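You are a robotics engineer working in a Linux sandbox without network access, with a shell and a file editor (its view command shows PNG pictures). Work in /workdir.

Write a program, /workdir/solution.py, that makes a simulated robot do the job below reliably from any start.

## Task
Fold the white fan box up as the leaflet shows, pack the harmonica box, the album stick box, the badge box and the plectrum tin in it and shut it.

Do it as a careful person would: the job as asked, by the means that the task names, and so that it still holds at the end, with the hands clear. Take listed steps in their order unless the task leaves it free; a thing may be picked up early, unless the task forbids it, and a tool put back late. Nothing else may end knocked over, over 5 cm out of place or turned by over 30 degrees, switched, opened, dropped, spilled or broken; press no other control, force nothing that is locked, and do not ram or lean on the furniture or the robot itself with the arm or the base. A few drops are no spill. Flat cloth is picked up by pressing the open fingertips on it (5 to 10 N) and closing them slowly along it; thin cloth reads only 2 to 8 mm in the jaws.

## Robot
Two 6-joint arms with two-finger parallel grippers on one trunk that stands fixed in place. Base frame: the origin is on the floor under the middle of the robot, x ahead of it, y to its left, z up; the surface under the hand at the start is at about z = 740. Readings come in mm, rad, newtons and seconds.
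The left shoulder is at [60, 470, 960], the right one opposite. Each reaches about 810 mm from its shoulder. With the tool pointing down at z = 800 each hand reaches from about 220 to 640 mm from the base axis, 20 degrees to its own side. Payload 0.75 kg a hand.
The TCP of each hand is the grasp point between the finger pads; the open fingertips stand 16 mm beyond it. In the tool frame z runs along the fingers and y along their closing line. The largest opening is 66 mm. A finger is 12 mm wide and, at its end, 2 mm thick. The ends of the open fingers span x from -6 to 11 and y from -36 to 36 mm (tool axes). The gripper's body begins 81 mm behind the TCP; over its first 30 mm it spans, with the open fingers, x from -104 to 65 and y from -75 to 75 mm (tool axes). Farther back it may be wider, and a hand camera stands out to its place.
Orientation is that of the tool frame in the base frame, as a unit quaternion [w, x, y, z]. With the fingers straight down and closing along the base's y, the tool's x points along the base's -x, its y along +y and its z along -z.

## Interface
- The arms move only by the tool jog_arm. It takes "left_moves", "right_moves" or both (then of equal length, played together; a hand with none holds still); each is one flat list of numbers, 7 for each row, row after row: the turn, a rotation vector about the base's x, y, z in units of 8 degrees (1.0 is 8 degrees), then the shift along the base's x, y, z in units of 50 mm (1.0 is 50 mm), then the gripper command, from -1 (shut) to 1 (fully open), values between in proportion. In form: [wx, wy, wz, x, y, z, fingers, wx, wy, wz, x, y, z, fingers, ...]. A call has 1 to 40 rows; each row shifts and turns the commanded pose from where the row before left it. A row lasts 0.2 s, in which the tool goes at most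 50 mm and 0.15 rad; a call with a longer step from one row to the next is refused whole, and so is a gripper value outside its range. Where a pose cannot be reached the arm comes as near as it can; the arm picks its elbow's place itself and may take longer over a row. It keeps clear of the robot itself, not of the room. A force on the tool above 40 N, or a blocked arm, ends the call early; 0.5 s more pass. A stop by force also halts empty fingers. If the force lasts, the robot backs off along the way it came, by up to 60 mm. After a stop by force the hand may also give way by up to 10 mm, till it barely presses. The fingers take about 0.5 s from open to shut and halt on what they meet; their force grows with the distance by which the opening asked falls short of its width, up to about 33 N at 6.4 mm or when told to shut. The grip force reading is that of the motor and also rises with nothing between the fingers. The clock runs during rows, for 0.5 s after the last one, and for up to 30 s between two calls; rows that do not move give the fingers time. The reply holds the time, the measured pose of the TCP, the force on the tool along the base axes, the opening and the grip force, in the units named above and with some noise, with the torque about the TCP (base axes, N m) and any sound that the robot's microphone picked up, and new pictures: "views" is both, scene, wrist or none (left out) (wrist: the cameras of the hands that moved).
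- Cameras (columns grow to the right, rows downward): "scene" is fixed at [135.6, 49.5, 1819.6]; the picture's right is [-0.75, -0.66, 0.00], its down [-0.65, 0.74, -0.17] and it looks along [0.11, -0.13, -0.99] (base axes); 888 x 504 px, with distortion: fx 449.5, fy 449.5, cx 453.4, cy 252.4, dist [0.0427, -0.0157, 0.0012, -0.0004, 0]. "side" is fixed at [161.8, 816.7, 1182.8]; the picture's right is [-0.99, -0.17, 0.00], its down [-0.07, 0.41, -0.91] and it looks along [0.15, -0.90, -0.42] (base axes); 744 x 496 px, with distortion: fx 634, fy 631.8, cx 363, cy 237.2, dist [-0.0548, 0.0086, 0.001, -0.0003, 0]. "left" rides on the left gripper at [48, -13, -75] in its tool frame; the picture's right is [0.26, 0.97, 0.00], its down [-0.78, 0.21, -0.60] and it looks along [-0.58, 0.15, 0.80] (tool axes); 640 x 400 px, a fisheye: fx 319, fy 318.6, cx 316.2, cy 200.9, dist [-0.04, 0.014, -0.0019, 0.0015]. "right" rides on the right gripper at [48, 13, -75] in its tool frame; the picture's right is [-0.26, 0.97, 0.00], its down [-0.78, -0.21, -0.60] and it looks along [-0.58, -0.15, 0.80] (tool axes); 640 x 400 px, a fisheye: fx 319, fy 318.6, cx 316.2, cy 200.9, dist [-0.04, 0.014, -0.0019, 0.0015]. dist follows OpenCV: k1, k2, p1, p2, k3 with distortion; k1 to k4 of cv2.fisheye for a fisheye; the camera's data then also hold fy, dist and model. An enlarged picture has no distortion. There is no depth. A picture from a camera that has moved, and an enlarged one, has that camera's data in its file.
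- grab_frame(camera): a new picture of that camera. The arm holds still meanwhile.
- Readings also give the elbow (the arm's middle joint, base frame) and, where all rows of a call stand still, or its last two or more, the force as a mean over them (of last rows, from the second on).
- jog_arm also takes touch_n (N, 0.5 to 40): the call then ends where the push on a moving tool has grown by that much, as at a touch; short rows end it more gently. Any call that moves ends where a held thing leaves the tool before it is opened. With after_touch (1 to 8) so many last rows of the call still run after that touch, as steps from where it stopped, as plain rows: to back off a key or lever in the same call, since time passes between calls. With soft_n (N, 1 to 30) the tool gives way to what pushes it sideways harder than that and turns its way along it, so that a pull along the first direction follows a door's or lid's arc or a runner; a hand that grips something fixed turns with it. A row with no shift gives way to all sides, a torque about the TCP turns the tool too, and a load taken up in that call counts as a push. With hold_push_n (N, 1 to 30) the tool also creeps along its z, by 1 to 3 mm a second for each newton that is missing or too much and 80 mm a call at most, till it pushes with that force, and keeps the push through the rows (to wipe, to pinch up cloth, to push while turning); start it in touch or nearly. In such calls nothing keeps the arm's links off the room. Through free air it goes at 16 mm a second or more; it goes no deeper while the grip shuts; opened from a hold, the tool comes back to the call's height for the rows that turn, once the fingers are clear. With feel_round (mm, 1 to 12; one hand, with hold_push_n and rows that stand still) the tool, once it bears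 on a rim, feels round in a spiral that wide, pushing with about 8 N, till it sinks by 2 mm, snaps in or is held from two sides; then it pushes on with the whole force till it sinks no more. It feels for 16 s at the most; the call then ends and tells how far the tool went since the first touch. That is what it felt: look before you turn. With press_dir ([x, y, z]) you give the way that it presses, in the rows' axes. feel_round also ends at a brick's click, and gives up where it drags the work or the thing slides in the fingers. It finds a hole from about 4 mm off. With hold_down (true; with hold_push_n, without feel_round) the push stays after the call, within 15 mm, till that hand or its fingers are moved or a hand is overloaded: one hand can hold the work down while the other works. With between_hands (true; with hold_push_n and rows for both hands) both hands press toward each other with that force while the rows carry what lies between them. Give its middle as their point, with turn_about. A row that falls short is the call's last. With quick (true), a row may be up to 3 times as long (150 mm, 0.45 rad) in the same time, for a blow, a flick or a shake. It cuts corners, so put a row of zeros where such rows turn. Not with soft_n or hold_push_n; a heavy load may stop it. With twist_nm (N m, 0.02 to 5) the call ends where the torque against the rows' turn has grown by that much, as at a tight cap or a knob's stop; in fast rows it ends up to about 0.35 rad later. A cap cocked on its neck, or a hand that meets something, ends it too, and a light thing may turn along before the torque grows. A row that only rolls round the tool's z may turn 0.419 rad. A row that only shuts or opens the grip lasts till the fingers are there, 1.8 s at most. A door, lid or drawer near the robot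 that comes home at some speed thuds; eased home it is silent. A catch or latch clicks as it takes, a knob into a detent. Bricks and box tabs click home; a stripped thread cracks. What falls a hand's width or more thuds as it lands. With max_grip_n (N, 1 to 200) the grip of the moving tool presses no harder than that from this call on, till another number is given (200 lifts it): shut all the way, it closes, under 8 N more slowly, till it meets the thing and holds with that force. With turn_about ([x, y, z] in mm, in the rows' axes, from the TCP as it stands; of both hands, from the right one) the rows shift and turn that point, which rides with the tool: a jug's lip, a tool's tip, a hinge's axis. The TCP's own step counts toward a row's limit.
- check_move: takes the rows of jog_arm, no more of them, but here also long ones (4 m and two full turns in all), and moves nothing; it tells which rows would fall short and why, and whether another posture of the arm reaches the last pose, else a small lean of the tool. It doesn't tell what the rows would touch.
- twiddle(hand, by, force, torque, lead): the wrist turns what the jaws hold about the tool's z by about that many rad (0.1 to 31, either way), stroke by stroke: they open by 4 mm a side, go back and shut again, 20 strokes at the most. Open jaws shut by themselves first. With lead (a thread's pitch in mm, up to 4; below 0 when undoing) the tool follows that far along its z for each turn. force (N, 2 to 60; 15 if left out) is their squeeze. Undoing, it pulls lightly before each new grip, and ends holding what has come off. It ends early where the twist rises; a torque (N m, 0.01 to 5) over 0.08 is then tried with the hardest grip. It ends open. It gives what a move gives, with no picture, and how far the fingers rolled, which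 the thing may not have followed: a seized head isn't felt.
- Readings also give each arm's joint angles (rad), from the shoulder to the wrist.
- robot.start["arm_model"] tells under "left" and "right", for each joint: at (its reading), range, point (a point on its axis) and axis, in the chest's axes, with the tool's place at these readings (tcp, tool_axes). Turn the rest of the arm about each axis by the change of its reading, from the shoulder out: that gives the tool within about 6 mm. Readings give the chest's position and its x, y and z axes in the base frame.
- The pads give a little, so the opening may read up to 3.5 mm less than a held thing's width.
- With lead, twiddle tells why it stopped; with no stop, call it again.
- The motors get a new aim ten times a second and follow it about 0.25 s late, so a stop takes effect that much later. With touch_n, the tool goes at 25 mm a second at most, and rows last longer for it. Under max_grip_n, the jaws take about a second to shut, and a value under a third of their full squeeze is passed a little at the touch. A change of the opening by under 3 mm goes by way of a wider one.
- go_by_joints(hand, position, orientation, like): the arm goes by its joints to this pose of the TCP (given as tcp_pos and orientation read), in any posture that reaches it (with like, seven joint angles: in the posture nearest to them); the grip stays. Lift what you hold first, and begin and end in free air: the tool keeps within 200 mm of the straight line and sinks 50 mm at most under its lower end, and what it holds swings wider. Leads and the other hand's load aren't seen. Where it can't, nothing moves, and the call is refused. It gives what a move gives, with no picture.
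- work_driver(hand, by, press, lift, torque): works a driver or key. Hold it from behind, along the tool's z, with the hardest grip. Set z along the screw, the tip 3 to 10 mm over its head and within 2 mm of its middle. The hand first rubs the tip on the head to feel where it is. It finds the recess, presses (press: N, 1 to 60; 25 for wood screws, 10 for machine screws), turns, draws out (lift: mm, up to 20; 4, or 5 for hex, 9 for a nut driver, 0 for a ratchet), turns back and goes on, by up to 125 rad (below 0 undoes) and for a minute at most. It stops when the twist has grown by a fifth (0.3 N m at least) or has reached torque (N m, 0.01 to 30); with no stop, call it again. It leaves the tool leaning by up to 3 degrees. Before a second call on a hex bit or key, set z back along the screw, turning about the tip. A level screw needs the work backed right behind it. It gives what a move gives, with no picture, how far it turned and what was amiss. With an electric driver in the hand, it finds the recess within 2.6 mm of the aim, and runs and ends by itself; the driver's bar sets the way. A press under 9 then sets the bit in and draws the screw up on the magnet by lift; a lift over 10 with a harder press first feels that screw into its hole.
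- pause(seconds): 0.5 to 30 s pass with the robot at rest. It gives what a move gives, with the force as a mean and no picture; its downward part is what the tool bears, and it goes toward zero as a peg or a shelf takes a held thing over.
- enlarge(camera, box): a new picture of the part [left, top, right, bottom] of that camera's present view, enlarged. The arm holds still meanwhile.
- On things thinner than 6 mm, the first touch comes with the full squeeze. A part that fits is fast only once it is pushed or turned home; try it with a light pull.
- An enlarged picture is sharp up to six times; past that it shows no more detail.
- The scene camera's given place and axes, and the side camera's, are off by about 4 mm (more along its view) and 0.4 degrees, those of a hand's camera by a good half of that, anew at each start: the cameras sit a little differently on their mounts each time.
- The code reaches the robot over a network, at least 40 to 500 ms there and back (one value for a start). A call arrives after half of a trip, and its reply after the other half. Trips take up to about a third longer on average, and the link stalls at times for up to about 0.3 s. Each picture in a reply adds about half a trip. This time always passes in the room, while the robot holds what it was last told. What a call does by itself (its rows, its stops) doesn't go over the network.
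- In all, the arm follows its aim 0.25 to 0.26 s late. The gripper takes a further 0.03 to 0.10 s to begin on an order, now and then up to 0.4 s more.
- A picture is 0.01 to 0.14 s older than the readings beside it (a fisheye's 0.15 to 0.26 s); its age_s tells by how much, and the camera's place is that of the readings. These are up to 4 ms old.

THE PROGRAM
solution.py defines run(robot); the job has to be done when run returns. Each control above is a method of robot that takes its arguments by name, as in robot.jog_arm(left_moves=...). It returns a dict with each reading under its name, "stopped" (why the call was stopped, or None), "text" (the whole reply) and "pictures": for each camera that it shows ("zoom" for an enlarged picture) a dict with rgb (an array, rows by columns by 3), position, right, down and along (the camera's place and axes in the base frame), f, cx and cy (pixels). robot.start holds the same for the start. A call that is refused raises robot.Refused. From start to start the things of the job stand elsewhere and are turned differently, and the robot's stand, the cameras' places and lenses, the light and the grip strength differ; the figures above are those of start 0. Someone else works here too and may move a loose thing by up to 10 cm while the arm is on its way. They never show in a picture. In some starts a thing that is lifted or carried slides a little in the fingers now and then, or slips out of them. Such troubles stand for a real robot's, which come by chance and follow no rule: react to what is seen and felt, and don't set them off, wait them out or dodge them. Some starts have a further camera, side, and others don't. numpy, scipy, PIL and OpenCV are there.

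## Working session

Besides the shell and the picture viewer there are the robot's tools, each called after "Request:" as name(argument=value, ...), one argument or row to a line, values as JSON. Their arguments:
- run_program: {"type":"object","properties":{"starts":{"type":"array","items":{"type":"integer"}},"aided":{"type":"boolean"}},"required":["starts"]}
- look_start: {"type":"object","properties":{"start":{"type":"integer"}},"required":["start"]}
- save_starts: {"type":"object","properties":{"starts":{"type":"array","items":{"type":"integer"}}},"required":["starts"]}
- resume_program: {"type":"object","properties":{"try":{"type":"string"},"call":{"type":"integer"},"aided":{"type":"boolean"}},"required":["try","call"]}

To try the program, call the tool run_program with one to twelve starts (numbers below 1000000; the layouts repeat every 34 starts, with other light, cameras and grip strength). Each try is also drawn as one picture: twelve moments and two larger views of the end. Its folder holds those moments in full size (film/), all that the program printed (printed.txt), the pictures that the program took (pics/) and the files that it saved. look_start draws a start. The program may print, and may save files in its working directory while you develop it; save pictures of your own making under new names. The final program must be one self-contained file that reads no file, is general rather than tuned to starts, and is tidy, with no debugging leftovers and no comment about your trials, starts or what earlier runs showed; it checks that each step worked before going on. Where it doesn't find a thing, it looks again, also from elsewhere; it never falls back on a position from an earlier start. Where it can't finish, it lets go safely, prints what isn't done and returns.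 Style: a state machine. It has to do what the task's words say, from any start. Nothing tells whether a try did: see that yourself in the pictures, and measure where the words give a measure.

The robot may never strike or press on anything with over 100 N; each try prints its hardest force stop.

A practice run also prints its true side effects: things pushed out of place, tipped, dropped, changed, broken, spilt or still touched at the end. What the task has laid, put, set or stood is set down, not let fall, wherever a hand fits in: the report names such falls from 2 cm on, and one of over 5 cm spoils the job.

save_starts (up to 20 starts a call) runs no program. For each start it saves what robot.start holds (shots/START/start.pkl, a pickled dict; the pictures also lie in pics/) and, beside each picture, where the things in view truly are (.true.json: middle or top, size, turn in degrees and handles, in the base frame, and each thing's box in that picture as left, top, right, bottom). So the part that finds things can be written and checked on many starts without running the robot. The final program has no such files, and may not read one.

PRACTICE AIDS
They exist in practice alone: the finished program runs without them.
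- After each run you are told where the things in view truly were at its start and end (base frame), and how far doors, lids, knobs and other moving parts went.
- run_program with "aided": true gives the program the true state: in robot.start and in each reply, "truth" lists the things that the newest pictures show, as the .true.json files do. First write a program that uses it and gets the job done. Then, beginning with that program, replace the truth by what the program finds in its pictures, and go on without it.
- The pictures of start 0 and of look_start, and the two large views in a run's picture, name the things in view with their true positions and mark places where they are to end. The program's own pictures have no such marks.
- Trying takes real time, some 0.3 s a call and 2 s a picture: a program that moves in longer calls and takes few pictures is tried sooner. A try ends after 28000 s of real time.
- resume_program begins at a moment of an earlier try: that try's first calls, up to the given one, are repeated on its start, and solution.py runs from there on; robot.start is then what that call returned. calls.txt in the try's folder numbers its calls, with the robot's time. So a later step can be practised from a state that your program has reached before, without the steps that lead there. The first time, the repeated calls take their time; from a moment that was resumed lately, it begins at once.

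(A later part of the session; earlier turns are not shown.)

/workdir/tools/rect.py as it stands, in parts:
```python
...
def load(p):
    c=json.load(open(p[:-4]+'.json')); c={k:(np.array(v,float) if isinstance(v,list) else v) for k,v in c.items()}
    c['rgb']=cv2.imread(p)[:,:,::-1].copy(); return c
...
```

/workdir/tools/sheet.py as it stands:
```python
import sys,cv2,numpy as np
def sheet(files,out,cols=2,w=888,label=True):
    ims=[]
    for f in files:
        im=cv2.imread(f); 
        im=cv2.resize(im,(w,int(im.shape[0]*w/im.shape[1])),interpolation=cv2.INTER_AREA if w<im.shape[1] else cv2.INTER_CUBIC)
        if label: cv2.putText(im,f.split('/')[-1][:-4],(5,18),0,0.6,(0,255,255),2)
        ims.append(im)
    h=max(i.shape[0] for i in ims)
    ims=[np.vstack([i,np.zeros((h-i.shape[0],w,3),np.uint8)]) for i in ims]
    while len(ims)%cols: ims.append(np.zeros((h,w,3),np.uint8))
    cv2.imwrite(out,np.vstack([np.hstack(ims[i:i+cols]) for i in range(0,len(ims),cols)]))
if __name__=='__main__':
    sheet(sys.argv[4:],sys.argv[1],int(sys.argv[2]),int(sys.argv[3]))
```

```bash
cd /workdir; cat dev/lib2.py; cat dev/model.py; cat tools/mk.py
```

```text
import numpy as np, cv2, time, pickle
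from scipy.spatial.transform import Rotation as Rot
np.set_printoptions(precision=1,suppress=True,linewidth=160)
A=lambda *v: np.array(v,float)
def unit(v): v=np.asarray(v,float); return v/np.linalg.norm(v)
def rv(v):
    a=np.linalg.norm(v)
    if a<1e-12: return np.eye(3)
    x,y,z=np.asarray(v)/a; K=np.array([[0,-z,y],[z,0,-x],[-y,x,0]])
    return np.eye(3)+np.sin(a)*K+(1-np.cos(a))*K@K
def logR(R): return Rot.from_matrix(R).as_rotvec()
def q2R(q): return Rot.from_quat([q[1],q[2],q[3],q[0]]).as_matrix()
def R2q(R): q=Rot.from_matrix(R).as_quat(); return [float(q[3]),float(q[0]),float(q[1]),float(q[2])]
def tool(az,tilt,roll=0):
    a,t,r=np.radians([az,tilt,roll])
    return rv([0,0,a])@rv([0,-t,0])@np.diag([-1.,1,-1])@rv([0,0,r])
TIP=16.0
JI=[0,1,3,4,5,6]
class Kin:
    def __init__(s,m,chest):
        s.at=np.array(m['at'])[JI]; s.ax=np.array([unit(m['axis'][i]) for i in JI]); s.pt=np.array(m['point'])[JI]+chest
        s.R0=Rot.from_matrix(np.array(m['tool_axes']).T).as_matrix(); s.p0=np.array(m['tcp'])+chest+TIP*s.R0[:,2]; s.lim=np.array(m['range'])[JI]
    def fk(s,q,full=False):
        R=np.eye(3); t=np.zeros(3); ax=np.empty((6,3)); pt=np.empty((6,3))
        for i in range(6):
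            ax[i]=R@s.ax[i]; pt[i]=R@s.pt[i]+t
            r=rv(s.ax[i]*(q[i]-s.at[i])); t=t+R@(s.pt[i]-r@s.pt[i]); R=R@r
        p=R@s.p0+t
        return (p,R@s.R0,np.vstack([np.cross(ax,p-pt).T,ax.T]),pt) if full else (p,R@s.R0)
    def ik(s,p,R,q,n=30):
        q=np.array(q,float); W=A(1,1,1,200,200,200)
        for i in range(n):
            p1,R1,J,_=s.fk(q,True); e=np.r_[p-p1,logR(R@R1.T)]*W
            if np.linalg.norm(e)<.02: break
            J=J*W[:,None]; d=np.linalg.solve(J.T@J+9*np.eye(6),J.T@e); q=np.clip(q+d*min(1,.4/abs(d).max()),s.lim[:,0],s.lim[:,1])
        return q,np.linalg.norm(e)

STIFF=A(90,320,220,80,100,15)
def gravity(J,pt,p,R):
    ms=[(.8,(pt[1]+pt[2])/2,1),(.9,(pt[2]+pt[4])/2,3),(.9,pt[4]*.6+p*.4-8*R[:,0],5)]
    return np.array([sum(J[3:,i]@np.cross((m[1]-pt[i])/1000,A(0,0,-9.8*m[0])) for m in ms if m[2]>=i) for i in range(6)])
class Arm:
    def __init__(s,h,kin,dq):
        s.h=h; s.kin=kin; s.dq=np.radians(dq); s.c=np.zeros(6); s.s=np.zeros(6); s.F=np.zeros(3)
    def aim(s,q,F):
        p,R,J,pt=s.kin.fk(q,True); g=gravity(J,pt,p,R)
        v=q+J[:3].T@F/1000/STIFF
        play=(A(5,5.2,8.5,2.5,2.8,7.5)+A(0,.85,0,0,0,0)*abs(g))/1000
        sag=(A(-.7,3.5,7,1,.7,-2)+A(0,2,0,6,9,0)*g)/1000
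        return v,play,sag
    def step(s,q,F):
        v,play,sag=s.aim(q,F); s.s=np.clip(s.s+(v-s.v)/.001,-1,1); s.v=v
        return v-s.dq-sag-s.c+s.s*play
def W(p=None,R=None,g=None,F=None,v=None): return dict(p=p,R=R,g=g,F=F,v=v)
class Bot:
    O=np.zeros(3)
    def __init__(s,robot,dq,mem=None):
        s.r=robot; s.last=robot.start; s.truth={}; s.log=[]; s.n=0; s.cams=CAMS0
        s.take(robot.start)
        s.a={h:Arm(h,Kin(AM0[h],A(0,0,960)),dq[h]) for h in('left','right')}
        for h,a in s.a.items():
            s.sync(h); a.g=float(np.clip(s.last[h+'_gripper_width']/33-1,-1,1))
            if a.g>.97: a.g=1.
            if a.g<-.9: a.g=-1.
        if mem:
            for h,a in s.a.items(): a.__dict__.update({k:np.array(v) for k,v in mem[h].items()}); a.g=float(a.g)
            s.n=mem['n']; s.O=np.array(mem['O'])
    def mem(s): return {'n':s.n,'O':s.O.tolist(),**{h:{k:np.asarray(getattr(a,k)).tolist() for k in('c','s','F','p','R','g','q','u','v')} for h,a in s.a.items()}}
    def take(s,r):
        s.last={**s.last,**r}
        for x in r.get('truth') or []: s.truth[x['name'].replace('white fan box ','')]=x
    def done(s,r):
        s.n+=1; s.take(r); s.log.append(dict(n=s.n,r={k:v for k,v in r.items() if k not in('pictures','truth')},mem=s.mem()))
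        snd=[l for l in r['text'].split('\n') if l and not l.startswith(('left_','right_','chest','time_s','truth','left joints','right joints')) and 'cx and cy' not in l and l!='taken']
        if snd: print('  ',s.n,snd)
    def q(s,h):
        R=q2R(s.last[h+'_orientation']); q=np.array(s.last[h+'_joint angles'])[JI]
        return s.a[h].kin.ik(np.array(s.last[h+'_tcp_pos'])+TIP*R[:,2],R,q,2)[0]+s.a[h].dq
    def pose(s,h): return s.a[h].kin.fk(s.q(h))
    def tip(s,h): return s.pose(h)[0]
    def F(s,h): return np.array(s.last[h+'_wrist_force'])
    def sync(s,h):
        a=s.a[h]; a.q=s.q(h); a.p,a.R=a.kin.fk(a.q); a.F=np.zeros(3); a.s=np.zeros(6); a.v=a.q.copy(); a.u=a.step(a.q,a.F)
    def anchor(s,h,p,R):
        a=s.a[h]; q,e=a.kin.ik(p,R,a.q,60); a.F=np.zeros(3); a.c=np.zeros(6); u=a.step(q,a.F); p1,R1=a.kin.fk(u)
        r=s.r.go_by_joints(hand=h,position=[float(x) for x in p1-TIP*R1[:,2]],orientation=R2q(R1),like=[float(x) for x in np.insert(u,2,0)])
        a.p,a.R,a.q,a.u=p,R,q,u; s.done(r)
    def rows(s,h,way,v,w):
        a=s.a[h]; p,R,g,F,q=a.p,a.R,a.g,a.F,a.q; out=[]
        for x in way:
            p1,R1,g1,F1,vv=[o if x[k] is None else x[k] for k,o in(('p',p),('R',R),('g',g),('F',F),('v',v))]
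            d=logR(R1@R.T); n=max(1,int(np.ceil(max(np.linalg.norm(p1-p)/vv,np.linalg.norm(d)/w,np.linalg.norm(F1-F)/8)-1e-6)))
            for i in range(1,n+1):
                t=i/n; pp,RR=p+(p1-p)*t,rv(d*t)@R; q,e=a.kin.ik(pp,RR,q)
                if e>2: print('  IK',h,pp-s.O,round(e,1),q)
                out.append((pp,RR,g+(g1-g)*t,F+(F1-F)*t,q))
            p,R,g,F=p1,R1,g1,F1
        return out
    def move(s,left=None,right=None,v=33,w=.115,rest=0,views=None,learn=0,**kw):
        P={h:s.rows(h,x,v,w) for h,x in(('left',left),('right',right)) if x}
        n=max(len(x) for x in P.values())+rest
        for h in P: P[h]+= [P[h][-1]]*(n-len(P[h]))
        for i in range(0,n,40):
            args={}
            for h in P:
                a=s.a[h]; p,R=a.kin.fk(a.u); m=[]
                for a.p,a.R,a.g,a.F,a.q in P[h][i:i+40]:
                    a.u=a.step(a.q,a.F); p1,R1=a.kin.fk(a.u)
                    m+=[*(logR(R1@R.T)/np.radians(8)),*((p1-TIP*R1[:,2]-p+TIP*R[:,2])/50),a.g]; p,R=p1,R1
                args[h+'_moves']=[float(x) for x in m]
                m=np.reshape(m,(-1,7))
                if np.linalg.norm(m[:,:3],axis=1).max()>1.07 or np.linalg.norm(m[:,3:6],axis=1).max()>.995: args['quick']=True
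            if views and i+40>=n: args['views']=views
            r=s.r.jog_arm(**args,**kw); s.done(r)
            if r['stopped']:
                print('  STOP',r['stopped'])
                for h in P: s.sync(h)
                break
        if learn:
            for h in P: s.a[h].c+=learn*(s.q(h)-s.a[h].q)
        return r
    def go(s,h,*way,**kw): return s.move(**{h:list(way)},**kw)
    def by(s,h,d,g=None,F=None,**kw): return s.go(h,W(s.a[h].p+np.asarray(d,float),None,g,F),**kw)
    def show(s,h,tag='',f=0):
        p,R=s.pose(h)
        print(f'[{s.n}] {tag} {h[0]} tip',p+f*R[:,1]-s.O,'err',p-s.a[h].p,'F',s.F(h),'w',s.last[h+'_gripper_width'],'t',s.last['time_s'])
    def grab(s,c):
        r=s.r.grab_frame(camera=c); s.done(r); return r['pictures'][c]
    def zoom(s,c,P,half):
        cam=s.cams[c]
        R=np.array([cam['right'],cam['down'],cam['along']]); p=R@(np.asarray(P)-cam['position'])
        u,v=p[0]/p[2]*cam['f']+cam['cx'],p[1]/p[2]*cam['f']+cam['cy']; k=half/p[2]*cam['f']; H,W=cam['shape']
        r=s.r.enlarge(camera=c,box=[int(max(0,u-k*W/H)),int(max(0,v-k)),int(min(W,u+k*W/H)),int(min(H,v+k))]); s.done(r); return r['pictures']['zoom']
    def state(s,tag=''):
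        b=s.truth['white fan box']
        print(f'[{s.n}] {tag} box',np.array(b['centre'])-s.O,b['yaw'],b.get('tilt'),{''.join(w[0] for w in k.split()):int(t['now']) for k,t in s.truth.items() if 'now' in t and abs(t['now'])>=1})
    def save(s): pickle.dump(s.log,open('log.pkl','wb'))
DQ0={'right':[-1.09,.62,-.95,1.3,2.34,-2.52],'left':[-1.01,-.33,.5,2.67,.22,.17]}
CAMS0={'scene': {'position': [135.6, 49.5, 1819.6], 'right': [-0.7502, -0.6612, 0.0], 'down': [-0.6518, 0.7395, -0.1682], 'along': [0.1112, -0.1262, -0.9857], 'f': 449.5, 'cx': 453.4, 'cy': 252.4, 'shape': (504, 888)}, 'side': {'position': [161.8, 816.7, 1182.8], 'right': [-0.986, -0.1667, 0.0], 'down': [-0.0698, 0.413, -0.9081], 'along': [0.1514, -0.8954, -0.4188], 'f': 634.0, 'cx': 363.0, 'cy': 237.2, 'shape': (496, 744)}}
AM0={'left': {'at': [0.98943, 0.68452, 0.0, 0.8985, 0.00209, 1.58406, 0.98402], 'range': [[-3.05433, 3.05433], [-1.81514, 1.22173], [0.0, 0.0], [0.03491, 3.10669], [-3.05433, 3.05433], [-1.8326, 2.19911], [-3.05433, 3.05433]], 'point': [[60.0, 470.0, -48.0], [60.0, 470.0, 0.0], [60.0, 470.0, 0.0], [189.5, 272.9, 194.8], [299.3, 105.8, 192.3], [354.3, 22.2, 191.1], [352.6, 24.3, 86.4]], 'axis': [[0.0, 0.0, -1.0], [0.8357, 0.5492, 0.0], [0.0, 0.0, 0.0], [0.8357, 0.5492, 0.0], [-0.5492, 0.8356, 0.0123], [0.8357, 0.5492, -0.0021], [0.0157, -0.0202, 0.9997]], 'slides': [False, False, False, False, False, False, False], 'tcp': [351.2, 26.3, -8.6], 'tool_axes': [[-0.9999, 0.0044, 0.015], [0.0047, 0.9998, 0.0201], [-0.0149, 0.0202, -0.9997]]}, 'right': {'at': [0.33161, 0.03229, 0.0, 1.45299, 0.00122, 1.67377, 0.32917], 'range': [[-3.05433, 3.05433], [-1.81514, 1.22173], [0.0, 0.0], [0.03491, 3.10669], [-3.05433, 3.05433], [-1.8326, 2.19911], [-3.05433, 3.05433]], 'point': [[60.0, -470.0, -48.1],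 [60.0, -470.0, 0.0], [60.0, -470.0, 0.0], [125.4, -447.5, 297.9], [313.8, -382.6, 315.0], [408.0, -350.1, 323.6], [406.3, -350.6, 218.8]], 'axis': [[0.0, 0.0, 1.0], [-0.3256, 0.9455, 0.0], [0.0, 0.0, 0.0], [-0.3256, 0.9455, 0.0], [0.942, 0.3245, 0.0854], [-0.3258, 0.9455, 0.0013], [-0.0169, -0.0045, -0.9998]], 'slides': [False, False, False, False, False, False, False], 'tcp': [404.7, -351.0, 123.8], 'tool_axes': [[-0.9999, -0.0018, 0.0161], [-0.0019, 1.0, -0.0044], [-0.0161, -0.0045, -0.9999]]}}
def boxf(b):
    t=b.truth['white fan box']; c=A(*t['centre'][:2],749); R=rv([0,0,np.radians(t['yaw'])]); return lambda *p: c+R@A(*p)
def project(c,P):
    p=(np.asarray(P,float)-c['position'])@np.array([c['right'],c['down'],c['along']]).T
    d=c.get('dist')
    if d is not None and c.get('model')=='fisheye':
        r=np.hypot(p[...,0],p[...,1]); th=np.arctan2(r,p[...,2]); t2=th*th
        s=th*(1+t2*(d[0]+t2*(d[1]+t2*(d[2]+t2*d[3]))))/np.maximum(r,1e-9); x=p[...,0]*s; y=p[...,1]*s
    else:
        z=np.maximum(p[...,2],1e-3); x=p[...,0]/z; y=p[...,1]/z
        if d is not None:
            r2=np.minimum(x*x+y*y,2); k=1+r2*(d[0]+r2*(d[1]+r2*d[4]))
            x,y=x*k+2*d[2]*x*y+d[3]*(r2+2*x*x), y*k+d[2]*(r2+2*y*y)+2*d[3]*x*y
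    return np.stack([x*c['f']+c['cx'],y*c.get('fy',c['f'])+c['cy']],-1)
HALF=[(67.3,297.7),(79,256.5),(85,255.5),(85,248),(127,232),(127,175.3),(117.7,157.3),(109.7,145.2),(101,135.7),(92.2,130.3),(85,128.6),(85,123.5),(88.7,122.6),(88.7,72),(92.3,69),(92.3,126),(127.5,126),(137.6,105.4),(137.4,69.3),(139.4,68.3),(139.4,-68.2),(137.4,-68.8),(137.4,-108.4),(127.4,-128),(92.2,-128),(92.2,-68.7),(90,-76),(90,-122.6),(85.5,-123),(82.6,-178.2),(67,-178.2),(63.8,-181.3),(33.5,-181.3),(31,-178.2)]
OUT=HALF+[(-x,y) for x,y in HALF[::-1]]
SLOTS=[[(30.2,-62.8),(30.2,-68),(67.2,-68),(67.2,-62.8)],[(-67.2,-62.8),(-67.2,-68),(-30.2,-68),(-30.2,-62.8)]]
def flat_edges(step=4):
    P=[];N=[]
    for poly in [OUT]+SLOTS:
        for a,b in zip(poly,poly[1:]+poly[:1]):
            a,b=np.array(a),np.array(b); L=np.linalg.norm(b-a)
            if L<4: continue
            t=(b-a)/L; n=max(1,int(L/step))
            for i in range(n): P.append([*(a+(b-a)*(i+.5)/n),3]); N.append([-t[1],t[0],0])
    return np.array(P),np.array(N)
def moved(c,w,t,about):
    R=rv(w); d=dict(c); d['position']=about+R@(c['position']-about)+t
    for k in('right','down','along'): d[k]=R@c[k]
    return d
import sys,pickle,glob
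# mk.py "files" [run n]
src=''.join(open('/workdir/dev/'+f+'.py').read() for f in sys.argv[1].split(','))
mem=None
if len(sys.argv)>2:
    L=pickle.load(open(glob.glob('/workdir/runs/'+sys.argv[2]+'*/log.pkl')[0],'rb')); mem=[l for l in L if l['n']==int(sys.argv[3])][-1]['mem']
open('/workdir/solution.py','w').write(src+'\nMEM='+repr(mem)+'\n')
```

```bash
cd /workdir; cat dev/e5.py; echo ------; cat dev/e6.py; echo ------; cat dev/e7.py; ls runs/013_start0 runs/013_start0/pics; cat runs/013_start0/printed.txt | head -80
```

```text
def run(robot):
    b=Bot(robot,DQ0)
    O=A(*b.truth['white fan box']['centre'][:2],749); b.O=O
    b.anchor('left',A(380,60,900),tool(-40,0)); b.anchor('right',A(400,-330,950),tool(30,0)); b.show('left'); b.show('right')
    Rl=tool(-90,40); Rr=tool(90,52,90); sg=-np.sign(Rr[2,1]); f=-Rr[:,1]*33*sg; print(sg,Rr)
    b.move(left=[W(O+A(0,50,40),Rl,-1),W(O+A(0,50,16),v=12)],right=[W(O+A(-110,-142,50)+f,Rr,1),W(O+A(-110,-142,12)+f,v=12)],learn=.7); b.show('left'); b.show('right',f=33*sg)
    b.move(left=[W(O+A(0,50,8),v=5),W(F=A(0,0,-25))],right=[W(O+A(-110,-142,1)+f,v=5),W(F=A(0,0,-3))]); b.show('left'); b.show('right',f=33*sg)
    for i in range(5): b.by('right',A(0,6,0),v=3); b.show('right','in',33*sg)
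    b.zoom('scene',O+A(-115,-120,10),80); b.zoom('side',O+A(-115,-120,10),50); b.state()
    for i in range(4): b.by('right',A(0,2,4),F=A(0,0,0),v=3); b.show('right','up',33*sg)
    b.zoom('side',O+A(-115,-120,10),50); b.state()
    b.save()
------
def run(robot):
    b=Bot(robot,DQ0,MEM); b.grab('side'); B=boxf(b)
    def at(a,r): a=np.radians(a); return B(-112,-68-r*np.cos(a),1.5+r*np.sin(a))
    b.go('right',W(B(-112,-150,40),tool(90,45,90),-1),W(B(-112,-140,7)),v=20)
    b.go('right',W(B(-112,-115,7)),W(at(40,48)),v=10)
    for a in(85,110,135,160,175):
        b.go('right',*[W(at(x,48),tool(90,45 if x<110 else 20,90)) for x in np.linspace(a/2,a,5)],v=20); b.show('right'); b.grab('side'); b.state(f'push {a}')
        b.go('right',*[W(at(x,48),tool(90,45 if x<110 else 20,90)) for x in np.linspace(a,a*.6-25,5)],v=20); b.grab('side'); b.state('free')
    b.done(robot.pause(seconds=5)); b.zoom('side',B(-112,-70,20),70); b.state('later')
    b.save()
------
def run(robot):
    b=Bot(robot,DQ0)
    O=A(*b.truth['white fan box']['centre'][:2],749); b.O=O
    b.anchor('left',A(380,60,900),tool(-40,0)); b.anchor('right',A(400,-330,950),tool(30,0))
    Rl=tool(-90,40)
    for sx in(-1,1):
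        B=boxf(b); d=A(-sx,0,0); Rr=rv(np.cross([0,0,1],d)*np.radians(-0))@tool(90,0); Rr=rv([0,-sx*np.radians(-1),0])@Rr
        sg=np.sign(Rr[:,1]@d); f=Rr[:,1]*33*sg
        Rr=rv(np.cross([0,0,1],d)*np.radians(-4))@tool(90,0); f=Rr[:,1]*33*sg; print(f)
        st=B(sx*146,-40,0)+f
        if sx<0:
            b.move(left=[W(O+A(0,60,40),Rl,-1),W(O+A(0,60,16),v=12)],right=[W(st+A(0,0,70),Rr,1),W(st+A(0,0,12),v=20)],learn=.7)
            b.move(left=[W(O+A(0,60,8),v=5),W(F=A(0,0,-20))],right=[W(st+A(0,0,.5),v=5),W(F=A(0,0,-2))]); b.show('left')
        else:
            b.move(right=[W(b.a['right'].p+A(0,0,70)),W(st+A(0,0,90),Rr,1),W(st+A(0,0,12),v=20)],learn=.7)
            b.move(right=[W(st+A(0,0,.5),v=5),W(F=A(0,0,-2))])
        b.show('right',f=-33*sg)
        b.go('right',W(st+d*7+A(0,0,.5),v=3),W(F=d*9+A(0,0,-1))); b.show('right','edge',-33*sg); p0=b.tip('right')
        def arc(a,N=8):
            a=np.radians(a); return W(p0+51*(d*(1-np.cos(a))+A(0,0,np.sin(a))),F=N*(d*np.cos(a)+A(0,0,-np.sin(a)))+d*np.sin(a)+A(0,0,np.cos(a)))
        for a in(15,45,75,105,135,165):
            b.go('right',*[arc(x) for x in range(max(0,a-25),a+1,5)],v=5); b.show('right',str(a),-33*sg); b.zoom('side',B(sx*90,-40,30),70); b.state()
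        b.go('right',W(b.a['right'].p+A(0,0,60),F=A(0,0,0))); b.grab('side'); b.state('free')
    b.save()
runs/013_start0:
calls.txt
film
film.png
log.pkl
pics
printed.txt
solution.py

runs/013_start0/pics:
000_left.json
000_left.png
000_right.json
000_right.png
000_scene.json
000_scene.png
000_side.json
000_side.png
008_zoom.json
008_zoom.png
011_zoom.json
011_zoom.png
013_zoom.json
013_zoom.png
016_zoom.json
016_zoom.png
018_zoom.json
018_zoom.png
020_zoom.json
020_zoom.png
023_side.json
023_side.png
029_zoom.json
029_zoom.png
032_zoom.json
032_zoom.png
034_zoom.json
034_zoom.png
036_zoom.json
036_zoom.png
039_zoom.json
039_zoom.png
041_zoom.json
041_zoom.png
043_side.json
043_side.png
[32.9 -0.   2.3]
[4]  l tip [-0.3 59.4  8.8] err [-0.3 -0.6  0.8] F [ 6.8 -9.1 16.1] w 0.0 t 7.8
[4]  r tip [-148.8  -41.3   -0.3] err [-2.8 -1.4 -1. ] F [-1.4 -0.6  5.6] w 65.9 t 7.8
[5] edge r tip [-135.1  -41.4    1.2] err [ 3.9 -1.2  0.7] F [-7.7 -2.1 -1.4] w 65.9 t 9.6
[6] 15 r tip [-122.2  -41.6   16.6] err [11.2 -1.   2.5] F [ 0.2  0.6 -1. ] w 65.9 t 11.1
[7]  box [5. 4. 1.] 2.0 0 {'rbe': 1}
[8] 45 r tip [-111.8  -44.2   36.1] err [ 8.4 -3.4 -1. ] F [-0.4  0.4 -1.2] w 65.9 t 13.3
[9]  box [5. 4. 1.] 2.0 0 {'rbe': 1}
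[10] 75 r tip [-96.2 -45.2  46.1] err [ 1.1 -4.1 -4.6] F [-2.5 -1.6  1.5] w 65.9 t 15.5
[11]  box [5. 4. 1.] 2.0 0 {'rbe': 1}
[12] 105 r tip [-77.8 -43.4  43.6] err [-6.8 -1.9 -7.7] F [-1.6 -1.7  0.7] w 65.9 t 17.7
[13]  box [5. 5. 1.] 2.0 0 {'rbe': 1}
[14] 135 r tip [-61.7 -39.4  34.4] err [-13.6   3.   -3.6] F [-12.3 -12.6  10.8] w 65.9 t 19.9
[15]  box [6. 7. 1.] 3.0 0 {'rbe': 1}
[16] 165 r tip [-49.7 -38.1   8.8] err [-14.7   4.   -6.8] F [-2.1 -2.6  0.6] w 65.9 t 22.2
[17]  box [7. 7. 1.] 3.0 0 {'rbe': 1}
[19] free box [7. 7. 1.] 3.0 0 {'rbe': 1}
[-32.9   0.    2.3]
   20 ['stops so far: 1', 'stopped in row 3 (right hand): the arm was blocked (hand on the other arm); the commanded pose is now the measured one']
  STOP stopped in row 3 (right hand): the arm was blocked (hand on the other arm); the commanded pose is now the measured one
   21 ['stops so far: 1']
[21]  r tip [151.4 -22.    1.3] err [-3.5  2.3  0.4] F [-2.5  0.   8.9] w 65.3 t 32.3
   22 ['stops so far: 1']
[22] edge r tip [144.5 -22.6   1.4] err [-3.5  2.   0.3] F [ 4.8 -1.1 10.7] w 66.1 t 34.0
   23 ['stops so far: 1']
[23] 15 r tip [123.3 -11.7   2.4] err [-19.3  10.2 -10.9] F [ 5.5  3.5 -2.2] w 66.1 t 35.5
[24]  box [-2. 12.  1.] 4.0 0 {'rbe': 1}
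   25 ['stops so far: 1']
[25] 45 r tip [112.5 -14.7  20.5] err [-16.9   7.2 -15.7] F [ 4.7  4.  -1.6] w 66.1 t 37.6
[26]  box [-2. 12.  1.] 4.0 0 {'rbe': 1}
   27 ['stops so far: 1']
[27] 75 r tip [ 95.4 -20.7  33.3] err [-11.2   1.5 -16.3] F [3.8 3.1 0.1] w 66.1 t 39.8
[28]  box [-2. 12.  1.] 4.0 0 {'rbe': 1}
   29 ['stops so far: 1']
[29] 105 r tip [ 77.  -27.8  37.2] err [ -3.3  -5.  -13. ] F [ 4.4  4.3 -0.7] w 66.1 t 42.1
[30]  box [-2. 12.  1.] 4.0 0 {'rbe': 1}
   31 ['stops so far: 1']
[31] 135 r tip [ 68.5 -34.6  33. ] err [ 11.1 -10.9  -4.8] F [6.  3.1 1. ] w 66.1 t 44.3
[32]  box [-2. 12.  1.] 4.0 0 {'rbe': 1}
   33 ['stops so far: 1']
[33] 165 r tip [ 65.9 -38.   17.9] err [ 21.7 -13.5   2.3] F [ 5.3 -0.3  3. ] w 66.1 t 46.5
[34]  box [-3. 12.  1.] 4.0 0 {'rbe': 1}
   35 ['stops so far: 1']
[36] free box [-3. 12.  1.] 4.0 0 {'rbe': 1}
```

View /workdir/start0/pics/000_scene.png

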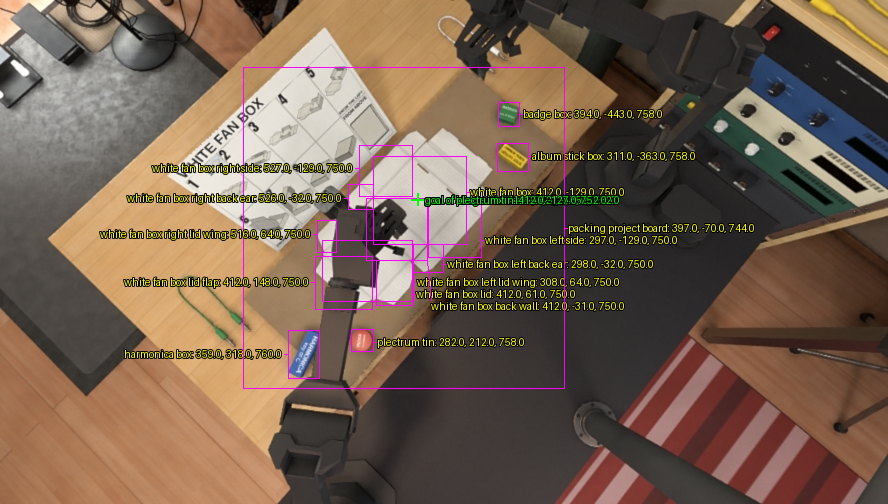

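View /workdir/start0/pics/000_side.png

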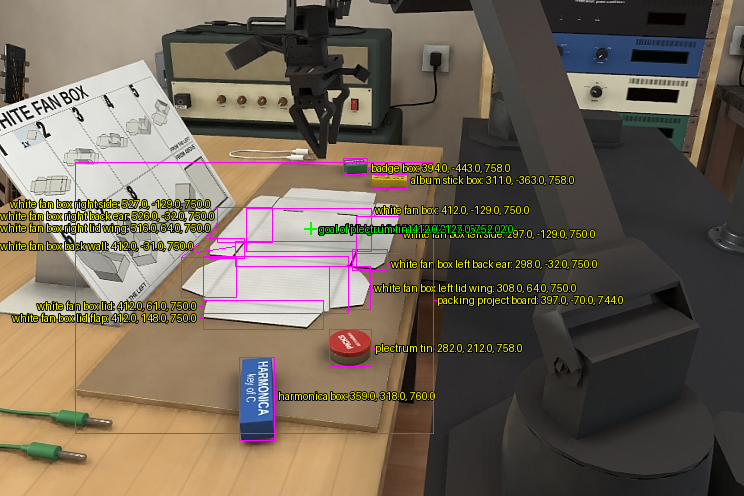

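```bash
cd /workdir; python3 tools/sheet.py /tmp/s.png 2 700 runs/013_start0/pics/008_zoom.png runs/013_start0/pics/011_zoom.png runs/013_start0/pics/013_zoom.png runs/013_start0/pics/023_side.png; cat shots/0/pics/000_side.true.json | head -150
```

```text
{"time_s": 0.0, "things": [{"name": "white fan box", "centre": [412.0, -129.0, 750.0], "size": [178.0, 143.0, 3.0], "yaw": 0.0, "tilt": 0, "foot_top_z": [749.0, 752.0], "box": [246, 208, 371, 251]}, {"name": "harmonica box", "centre": [359.0, 318.0, 760.0], "size": [104.0, 32.0, 22.0], "yaw": 108.0, "tilt": 0, "foot_top_z": [749.0, 771.0], "box": [239, 357, 274, 440]}, {"name": "white fan box inside", "top": [412.0, -127.0, 752.0], "size": [151.0, 106.0], "yaw": 0.0}, {"name": "album stick box", "centre": [311.0, -363.0, 758.0], "size": [70.0, 30.0, 18.0], "yaw": -176.0, "tilt": 0, "foot_top_z": [749.0, 767.0], "box": [371, 174, 407, 188]}, {"name": "badge box", "centre": [394.0, -443.0, 758.0], "size": [44.0, 44.0, 18.0], "yaw": -158.0, "tilt": 0, "foot_top_z": [749.0, 767.0], "box": [343, 158, 367, 174]}, {"name": "plectrum tin", "centre": [282.0, 212.0, 758.0], "size": [49.0, 49.0, 18.0], "yaw": -55.0, "tilt": 0, "foot_top_z": [749.0, 767.0], "box": [329, 329, 371, 366]}, {"name": "white fan box left lid wing", "centre": [308.0, 64.0, 750.0], "handles": [[292.0, 76.0, 750.0]], "moves": "turns", "axis": [0.0, 1.0, 0.0], "pivot": [327.0, 61.0, 750.0], "now": 0.0, "shut_open": [90.0, 0.0], "box": [329, 266, 370, 309]}, {"name": "white fan box lid", "centre": [412.0, 61.0, 750.0], "moves": "turns", "axis": [1.0, 0.0, 0.0], "pivot": [412.0, -6.0, 750.0], "now": 0.0, "shut_open": [90.0, 0.0], "box": [203, 256, 348, 313]}, {"name": "white fan box left back ear", "centre": [298.0, -32.0, 750.0], "handles": [[308.0, -10.0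, 750.0]], "moves": "turns", "axis": [1.0, 0.0, 0.0], "pivot": [297.0, -60.0, 750.0], "now": 0.0, "shut_open": [90.0, 0.0], "box": [352, 249, 387, 270]}, {"name": "white fan box back wall", "centre": [412.0, -31.0, 750.0], "moves": "turns", "axis": [1.0, 0.0, 0.0], "pivot": [412.0, -57.0, 750.0], "now": -0.0, "shut_open": [90.0, 0.0], "box": [235, 241, 356, 266]}, {"name": "packing project board", "centre": [397.0, -70.0, 744.0], "size": [800.0, 330.0, 9.0], "yaw": -90.0, "tilt": 0, "foot_top_z": [740.0, 749.0], "box": [75, 162, 433, 433]}, {"name": "white fan box lid flap", "centre": [412.0, 148.0, 750.0], "handles": [[412.0, 162.0, 750.0]], "moves": "turns", "axis": [1.0, 0.0, 0.0], "pivot": [412.0, 127.0, 750.0], "now": 0.0, "shut_open": [90.0, 0.0], "box": [203, 300, 323, 329]}, {"name": "white fan box left side", "centre": [297.0, -129.0, 750.0], "moves": "turns", "axis": [0.0, 1.0, 0.0], "pivot": [323.0, -129.0, 750.0], "now": 0.0, "shut_open": [90.0, 0.0], "box": [356, 216, 399, 253]}, {"name": "white fan box right lid wing", "centre": [516.0, 64.0, 750.0], "handles": [[531.0, 76.0, 750.0]], "moves": "turns", "axis": [0.0, -1.0, 0.0], "pivot": [496.0, 61.0, 750.0], "now": 0.0, "shut_open": [90.0, 0.0], "box": [181, 257, 236, 297]}, {"name": "white fan box right back ear", "centre": [526.0, -32.0, 750.0], "handles": [[522.0, -10.0, 750.0]], "moves": "turns", "axis": [1.0, 0.0, 0.0], "pivot": [527.0, -60.0, 750.0], "now": 0.0, "shut_open": [90.0, 0.0], "box": [209, 238, 244, 258]}, {"name": "white fan box right side", "centre": [527.0, -129.0, 750.0], "moves": "turns", "axis": [0.0, -1.0, 0.0], "pivot": [501.0, -129.0, 750.0], "now": 0.0, "shut_open": [90.0, 0.0], "box": [217, 207, 272, 242]}]}
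```

View /tmp/s.png

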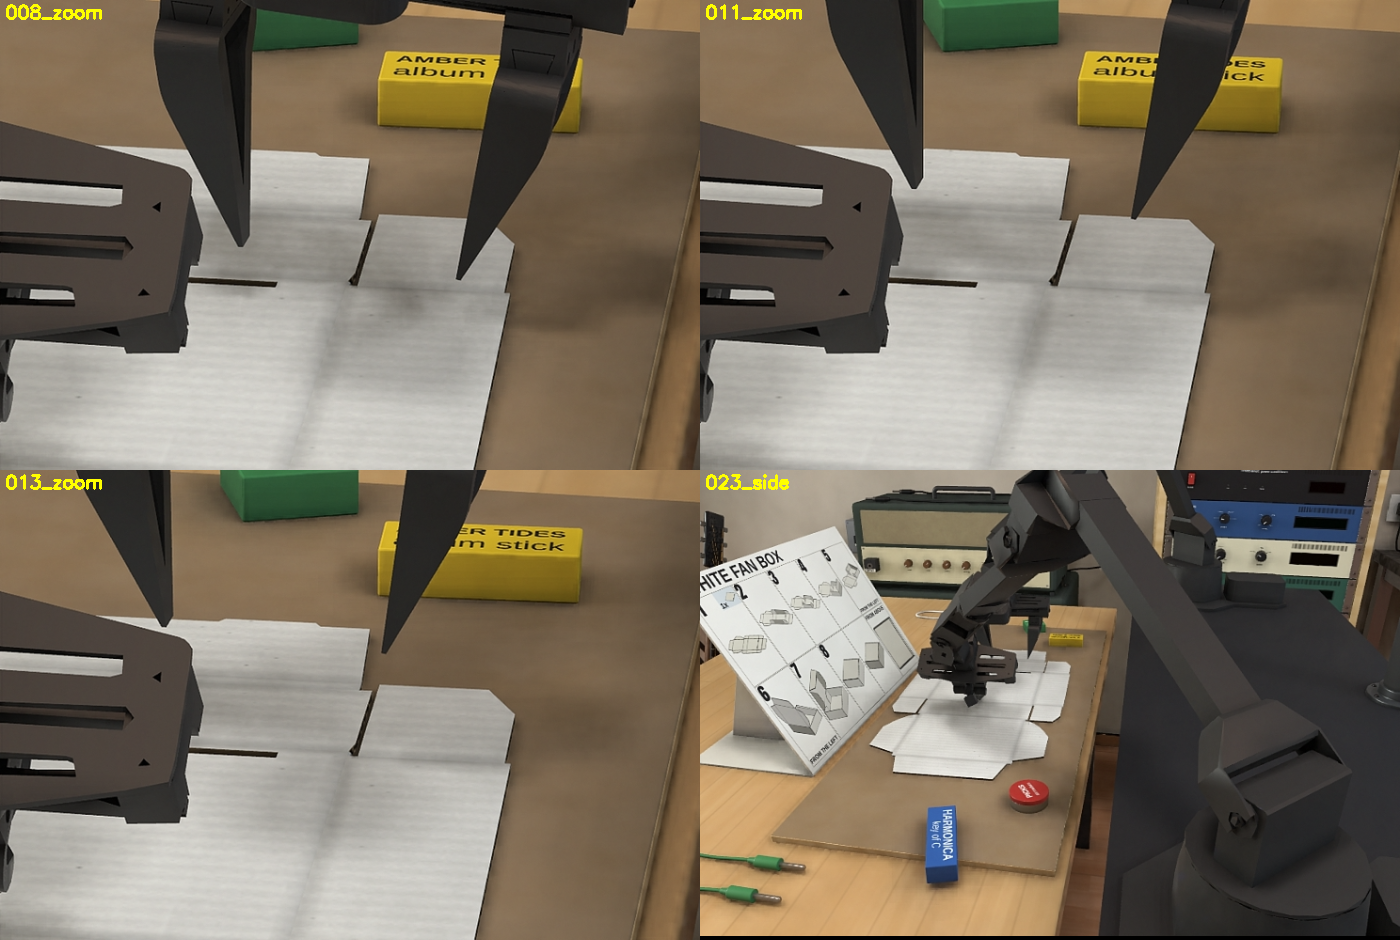

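```bash
cd /workdir; cat > /tmp/lay.py <<'E'
import json,glob,numpy as np,pickle
for s in range(34):
    T={}
    for f in glob.glob(f'shots/{s}/pics/*.true.json'):
        for t in json.load(open(f))['things']: T[t['name']]=t
    b=T['white fan box']; c=np.array(b['centre'][:2]); st=pickle.load(open(f'shots/{s}/start.pkl','rb'))
    bd=T.get('packing project board')
    it=' '.join(f"{k[:3]}({T[k]['centre'][0]-c[0]:.0f},{T[k]['centre'][1]-c[1]:.0f},{T[k]['yaw']:.0f})" for k in('harmonica box','plectrum tin','album stick box','badge box') if k in T)
    print(s,c,b['yaw'],b['centre'][2],'dR %.0f dL %.0f'%(np.hypot(*(c-[60,-470])),np.hypot(*(c-[60,470]))),np.array(bd['centre'][:2])-c,it, np.round(st['chest position'],0))
E
python3 /tmp/lay.py
```

```text
0 [ 412. -129.] 0.0 750.0 dR 490 dL 695 [-15.  59.] har(-53,447,108) ple(-130,341,-55) alb(-101,-234,-176) bad(-18,-314,-158) [  0.   0. 960.]Traceback (most recent call last):
  File "/tmp/lay.py", line 9, in <module>
    print(s,c,b['yaw'],b['centre'][2],'dR %.0f dL %.0f'%(np.hypot(*(c-[60,-470])),np.hypot(*(c-[60,470]))),np.array(bd['centre'][:2])-c,it, np.round(st['chest position'],0))
                                                                                                                    ~~^^^^^^^^^^
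TypeError: 'NoneType' object is not subscriptable
```

```bash
cd /workdir; sed -i "s/np.array(bd\['centre'\]\[:2\])-c,/(np.array(bd['centre'][:2])-c,bd['size']) if bd else [k for k in T if 'box' not in k and 'tin' not in k],/" /tmp/lay.py; python3 /tmp/lay.py; python3 - <<'E'
import pickle
st=pickle.load(open('/workdir/shots/1/start.pkl','rb')); print(st.keys()); print(st['text'][:3000])
E
```

```text
0 [ 412. -129.] 0.0 750.0 dR 490 dL 695 (array([-15.,  59.]), [800.0, 330.0, 9.0]) har(-53,447,108) ple(-130,341,-55) alb(-101,-234,-176) bad(-18,-314,-158) [  0.   0. 960.]
1 [ 462. -129.] 0.0 750.0 dR 527 dL 721 [] har(63,417,-65) ple(-23,347,-100) alb(-69,-338,175) bad(15,-340,97) [ -0.  -0. 960.]
2 [ 512. -179.] 0.0 750.0 dR 538 dL 791 (array([-15.,  59.]), [800.0, 330.0, 9.0]) har(-17,425,3) ple(-147,350,-11) alb(81,-270,-171) bad(-130,-286,117) [  0.  -0. 960.]
3 [ 462. -179.] 0.0 750.0 dR 496 dL 763 (array([-15.,  59.]), [800.0, 330.0, 9.0]) har(87,461,93) ple(-66,429,97) alb(33,-289,-122) bad(148,-250,149) [ -0.   0. 960.]
4 [412. -29.] 0.0 750.0 dR 564 dL 611 [] har(89,361,-8) ple(-118,378,-111) alb(-142,-262,-174) bad(-31,-275,172) [ -0.  -0. 960.]
5 [362. -79.] 0.0 750.0 dR 494 dL 627 (array([-15.,  59.]), [800.0, 330.0, 9.0]) har(98,402,176) ple(-65,441,-168) alb(56,-295,-84) bad(117,-308,-78) [  0.   0. 960.]
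6 [362. -29.] 0.0 750.0 dR 534 dL 583 [] har(90,433,150) ple(-104,420,39) alb(0,-228,74) bad(-98,-220,70) [ -0.  -0. 960.]
7 [359. -27.] 0.0 750.0 dR 534 dL 580 (array([-15.,  59.]), [800.0, 330.0, 9.0]) har(-138,337,-81) ple(120,381,-131) alb(69,-331,-93) bad(-112,-340,174) [  0.   0. 960.]
8 [ 512. -179.] 0.0 750.0 dR 538 dL 791 (array([-15.,  59.]), [800.0, 330.0, 9.0]) har(10,468,171) ple(-2,373,-61) alb(-132,-179,-97) bad(112,-246,52) [ -0.  -0. 960.]
9 [462. -29.] 0.0 750.0 dR 597 dL 641 (array([-15.,  59.]), [800.0, 330.0, 9.0]) har(-108,458,105) ple(-165,346,-102) alb(62,-319,-116) bad(-147,-292,160) [ -0.  -0. 960.]
10 [412. -79.] 0.0 750.0 dR 526 dL 652 (array([-15.,  59.]), [800.0, 330.0, 9.0]) har(104,422,159) ple(-96,348,77) alb(38,-284,125) bad(-154,-174,36) [  0.  -0. 960.]
11 [ 362. -129.] 0.0 750.0 dR 456 dL 671 (array([-15.,  59.]), [800.0, 330.0, 9.0]) har(101,361,-79) ple(-103,345,-91) alb(104,-253,31) bad(-28,-306,-24) [ -0.  -0. 960.]
12 [ 462. -129.] 0.0 750.0 dR 527 dL 721 [] har(-79,466,-62) ple(68,380,-160) alb(-13,-327,73) bad(-145,-212,-20) [ -0.  -0. 960.]
13 [462. -29.] 0.0 750.0 dR 597 dL 641 (array([-15.,  59.]), [800.0, 330.0, 9.0]) har(30,376,39) ple(-153,285,-173) alb(-100,-351,-3) bad(26,-322,129) [  0.   0. 960.]
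14 [ 452. -115.] -1.0 750.0 dR 529 dL 704 [] har(-86,438,140) ple(10,428,94) alb(-8,-341,-142) bad(-99,-265,-143) [  0.   0. 960.]
15 [404. -12.] 0.0 750.0 dR 573 dL 592 (array([-15.,  59.]), [800.0, 330.0, 9.0]) har(97,382,167) ple(-89,331,5) alb(-160,-232,-103) bad(-21,-240,143) [ -0.  -0. 960.]
16 [352. -26.] 0.0 750.0 dR 531 dL 576 (array([-15.,  59.]), [800.0, 330.0, 9.0]) har(74,356,-152) ple(-38,345,42) alb(113,-288,-162) bad(-135,-281,101) [ -0.   0. 960.]
17 [412. -29.] 0.0 750.0 dR 564 dL 611 [] har(118,353,35) ple(-122,350,70) alb(-107,-211,-167) bad(-69,-333,-151) [ -0.  -0. 960.]
18 [412. -79.] 0.0 750.0 dR 526 dL 652 (array([-15.,  59.]), [800.0, 330.0, 9.0]) har(-87,414,66) ple(65,447,-82) alb(4,-219,-28) bad(-26,-322,-60) [  0.  -0. 960.]
19 [ 412. -179.] 0.0 750.0 dR 457 dL 738 (array([-15.,  59.]), [800.0, 330.0, 9.0]) har(27,468,-168) ple(-101,410,96) alb(15,-284,-46) bad(-120,-278,-58) [  0.  -0. 960.]
20 [ 409. -128.] 0.0 750.0 dR 489 dL 692 (array([-15.,  58.]), [800.0, 330.0, 9.0]) har(11,445,115) ple(96,414,57) alb(-149,-228,163) bad(-34,-344,48) [  0.  -0. 960.]
21 [357. -28.] 1.0 750.0 dR 533 dL 580 [] har(-38,390,78) ple(44,454,108) alb(-44,-254,146) bad(39,-347,165) [  0.  -0. 960.]
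22 [ 402. -114.] 0.0 750.0 dR 494 dL 677 [] har(150,380,145) ple(-10,473,112) alb(-1,-345,98) bad(-70,-297,34) [ -0.  -0. 960.]
23 [ 462. -179.] 0.0 750.0 dR 496 dL 763 (array([-15.,  59.]), [800.0, 330.0, 9.0]) har(8,467,-5) ple(-154,291,107) alb(-133,-237,-64) bad(85,-282,28) [  0.   0. 960.]
24 [ 412. -129.] 0.0 750.0 dR 490 dL 695 (array([-15.,  59.]), [800.0, 330.0, 9.0]) har(42,417,114) ple(-48,388,163) alb(-58,-237,72) bad(56,-353,101) [ -0.   0. 960.]
25 [462. -29.] 0.0 750.0 dR 597 dL 641 (array([-15.,  59.]), [800.0, 330.0, 9.0]) har(-47,464,15) ple(-125,328,-14) alb(107,-253,175) bad(-24,-278,-65) [ -0.  -0. 960.]
26 [462. -79.] 0.0 750.0 dR 561 dL 680 (array([-15.,  59.]), [800.0, 330.0, 9.0]) har(103,370,94) ple(-16,440,-163) alb(84,-251,-28) bad(109,-322,6) [  0.  -0. 960.]
27 [412. -29.] 0.0 750.0 dR 564 dL 611 (array([-15.,  59.]), [800.0, 330.0, 9.0]) har(107,336,169) ple(-33,445,9) alb(-156,-210,57) bad(-74,-334,-144) [ -0.  -0. 960.]
28 [408. -24.] 0.0 750.0 dR 566 dL 604 (array([-15.,  58.]), [800.0, 330.0, 9.0]) har(-7,357,58) ple(-162,275,-91) alb(9,-350,179) bad(74,-285,76) [ -0.   0. 960.]
29 [369. -29.] 0.0 750.0 dR 538 dL 587 [] har(45,393,-91) ple(134,389,-153) alb(-121,-202,-94) bad(-99,-305,-105) [ -0.  -0. 960.]
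30 [412. -29.] 0.0 750.0 dR 564 dL 611 [] har(-92,463,-13) ple(81,338,148) alb(19,-251,-8) bad(21,-318,-155) [ -0.  -0. 960.]
31 [462. -29.] 0.0 750.0 dR 597 dL 641 (array([-15.,  59.]), [800.0, 330.0, 9.0]) har(111,437,-155) ple(-92,366,-78) alb(145,-210,-10) bad(-102,-296,134) [ -0.  -0. 960.]
32 [ 462. -129.] 0.0 750.0 dR 527 dL 721 (array([-15.,  59.]), [800.0, 330.0, 9.0]) har(-26,358,27) ple(-62,451,79) alb(-57,-305,-64) bad(132,-254,167) [  0.  -0. 960.]
33 [ 412. -129.] 0.0 750.0 dR 490 dL 695 [] har(25,388,109) ple(-140,351,-108) alb(129,-260,84) bad(-143,-253,-34) [ -0.  -0. 960.]
dict_keys(['stopped', 'text', 'time_s', 'left_tcp_pos', 'left_orientation', 'left_wrist_force', 'left_ft_torque', 'left_gripper_width', 'left_grasp_force', 'left_joint angles', 'left_elbow', 'right_tcp_pos', 'right_orientation', 'right_wrist_force', 'right_ft_torque', 'right_gripper_width', 'right_grasp_force', 'right_joint angles', 'right_elbow', 'chest position', 'chest axes', 'pictures', 'arm_model'])
time_s: 0.0
left_tcp_pos: [281.0, 68.8, 1054.9]
left_orientation: [-0.005, 0.002, 1.0, 0.01]
left_wrist_force: [0.4, 0.0, -0.4]
left_ft_torque: [-0.04, 0.03, 0.01]
left_gripper_width: 66.1
left_grasp_force: 0.1
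left_joint angles: [1.068, 0.374, 0.0, 1.075, 0.0, 1.716, 1.063]
left_elbow: [140.0, 329.3, 1219.4]
right_tcp_pos: [348.5, -275.8, 1084.3]
right_orientation: [-0.009, -0.001, 1.0, -0.005]
right_wrist_force: [-0.2, -0.5, 0.2]
right_ft_torque: [-0.03, 0.01, -0.01]
right_gripper_width: 66.0
right_grasp_force: 0.0
right_joint angles: [0.592, -0.023, 0.0, 1.518, 0.0, 1.667, 0.59]
right_elbow: [104.8, -439.3, 1261.1]
chest position: [-0.1, -0.0, 960.0]
chest axes: [[1.0, -0.0002, 0.0], [0.0002, 1.0, 0.0], [0.0, 0.0, 1.0]]
```

```bash
cd /workdir; python3 - <<'E'
import json,glob
for s in (1,4,6,12,14,17,21,22,29,30,33):
    T={}
    for f in glob.glob(f'shots/{s}/pics/*.true.json'):
        for t in json.load(open(f))['things']: T[t['name']]=t
    print(s,[(k,T[k].get('centre'),T[k].get('size')) for k in T if 'white fan' not in k and k not in('harmonica box','plectrum tin','album stick box','badge box')])
E
python3 tools/sheet.py /tmp/s.png 3 620 shots/{1,4,6,8,14,22}/pics/*_side.png
```

```text
1 []
4 []
6 []
12 []
14 []
17 []
21 []
22 []
29 []
30 []
33 []
```

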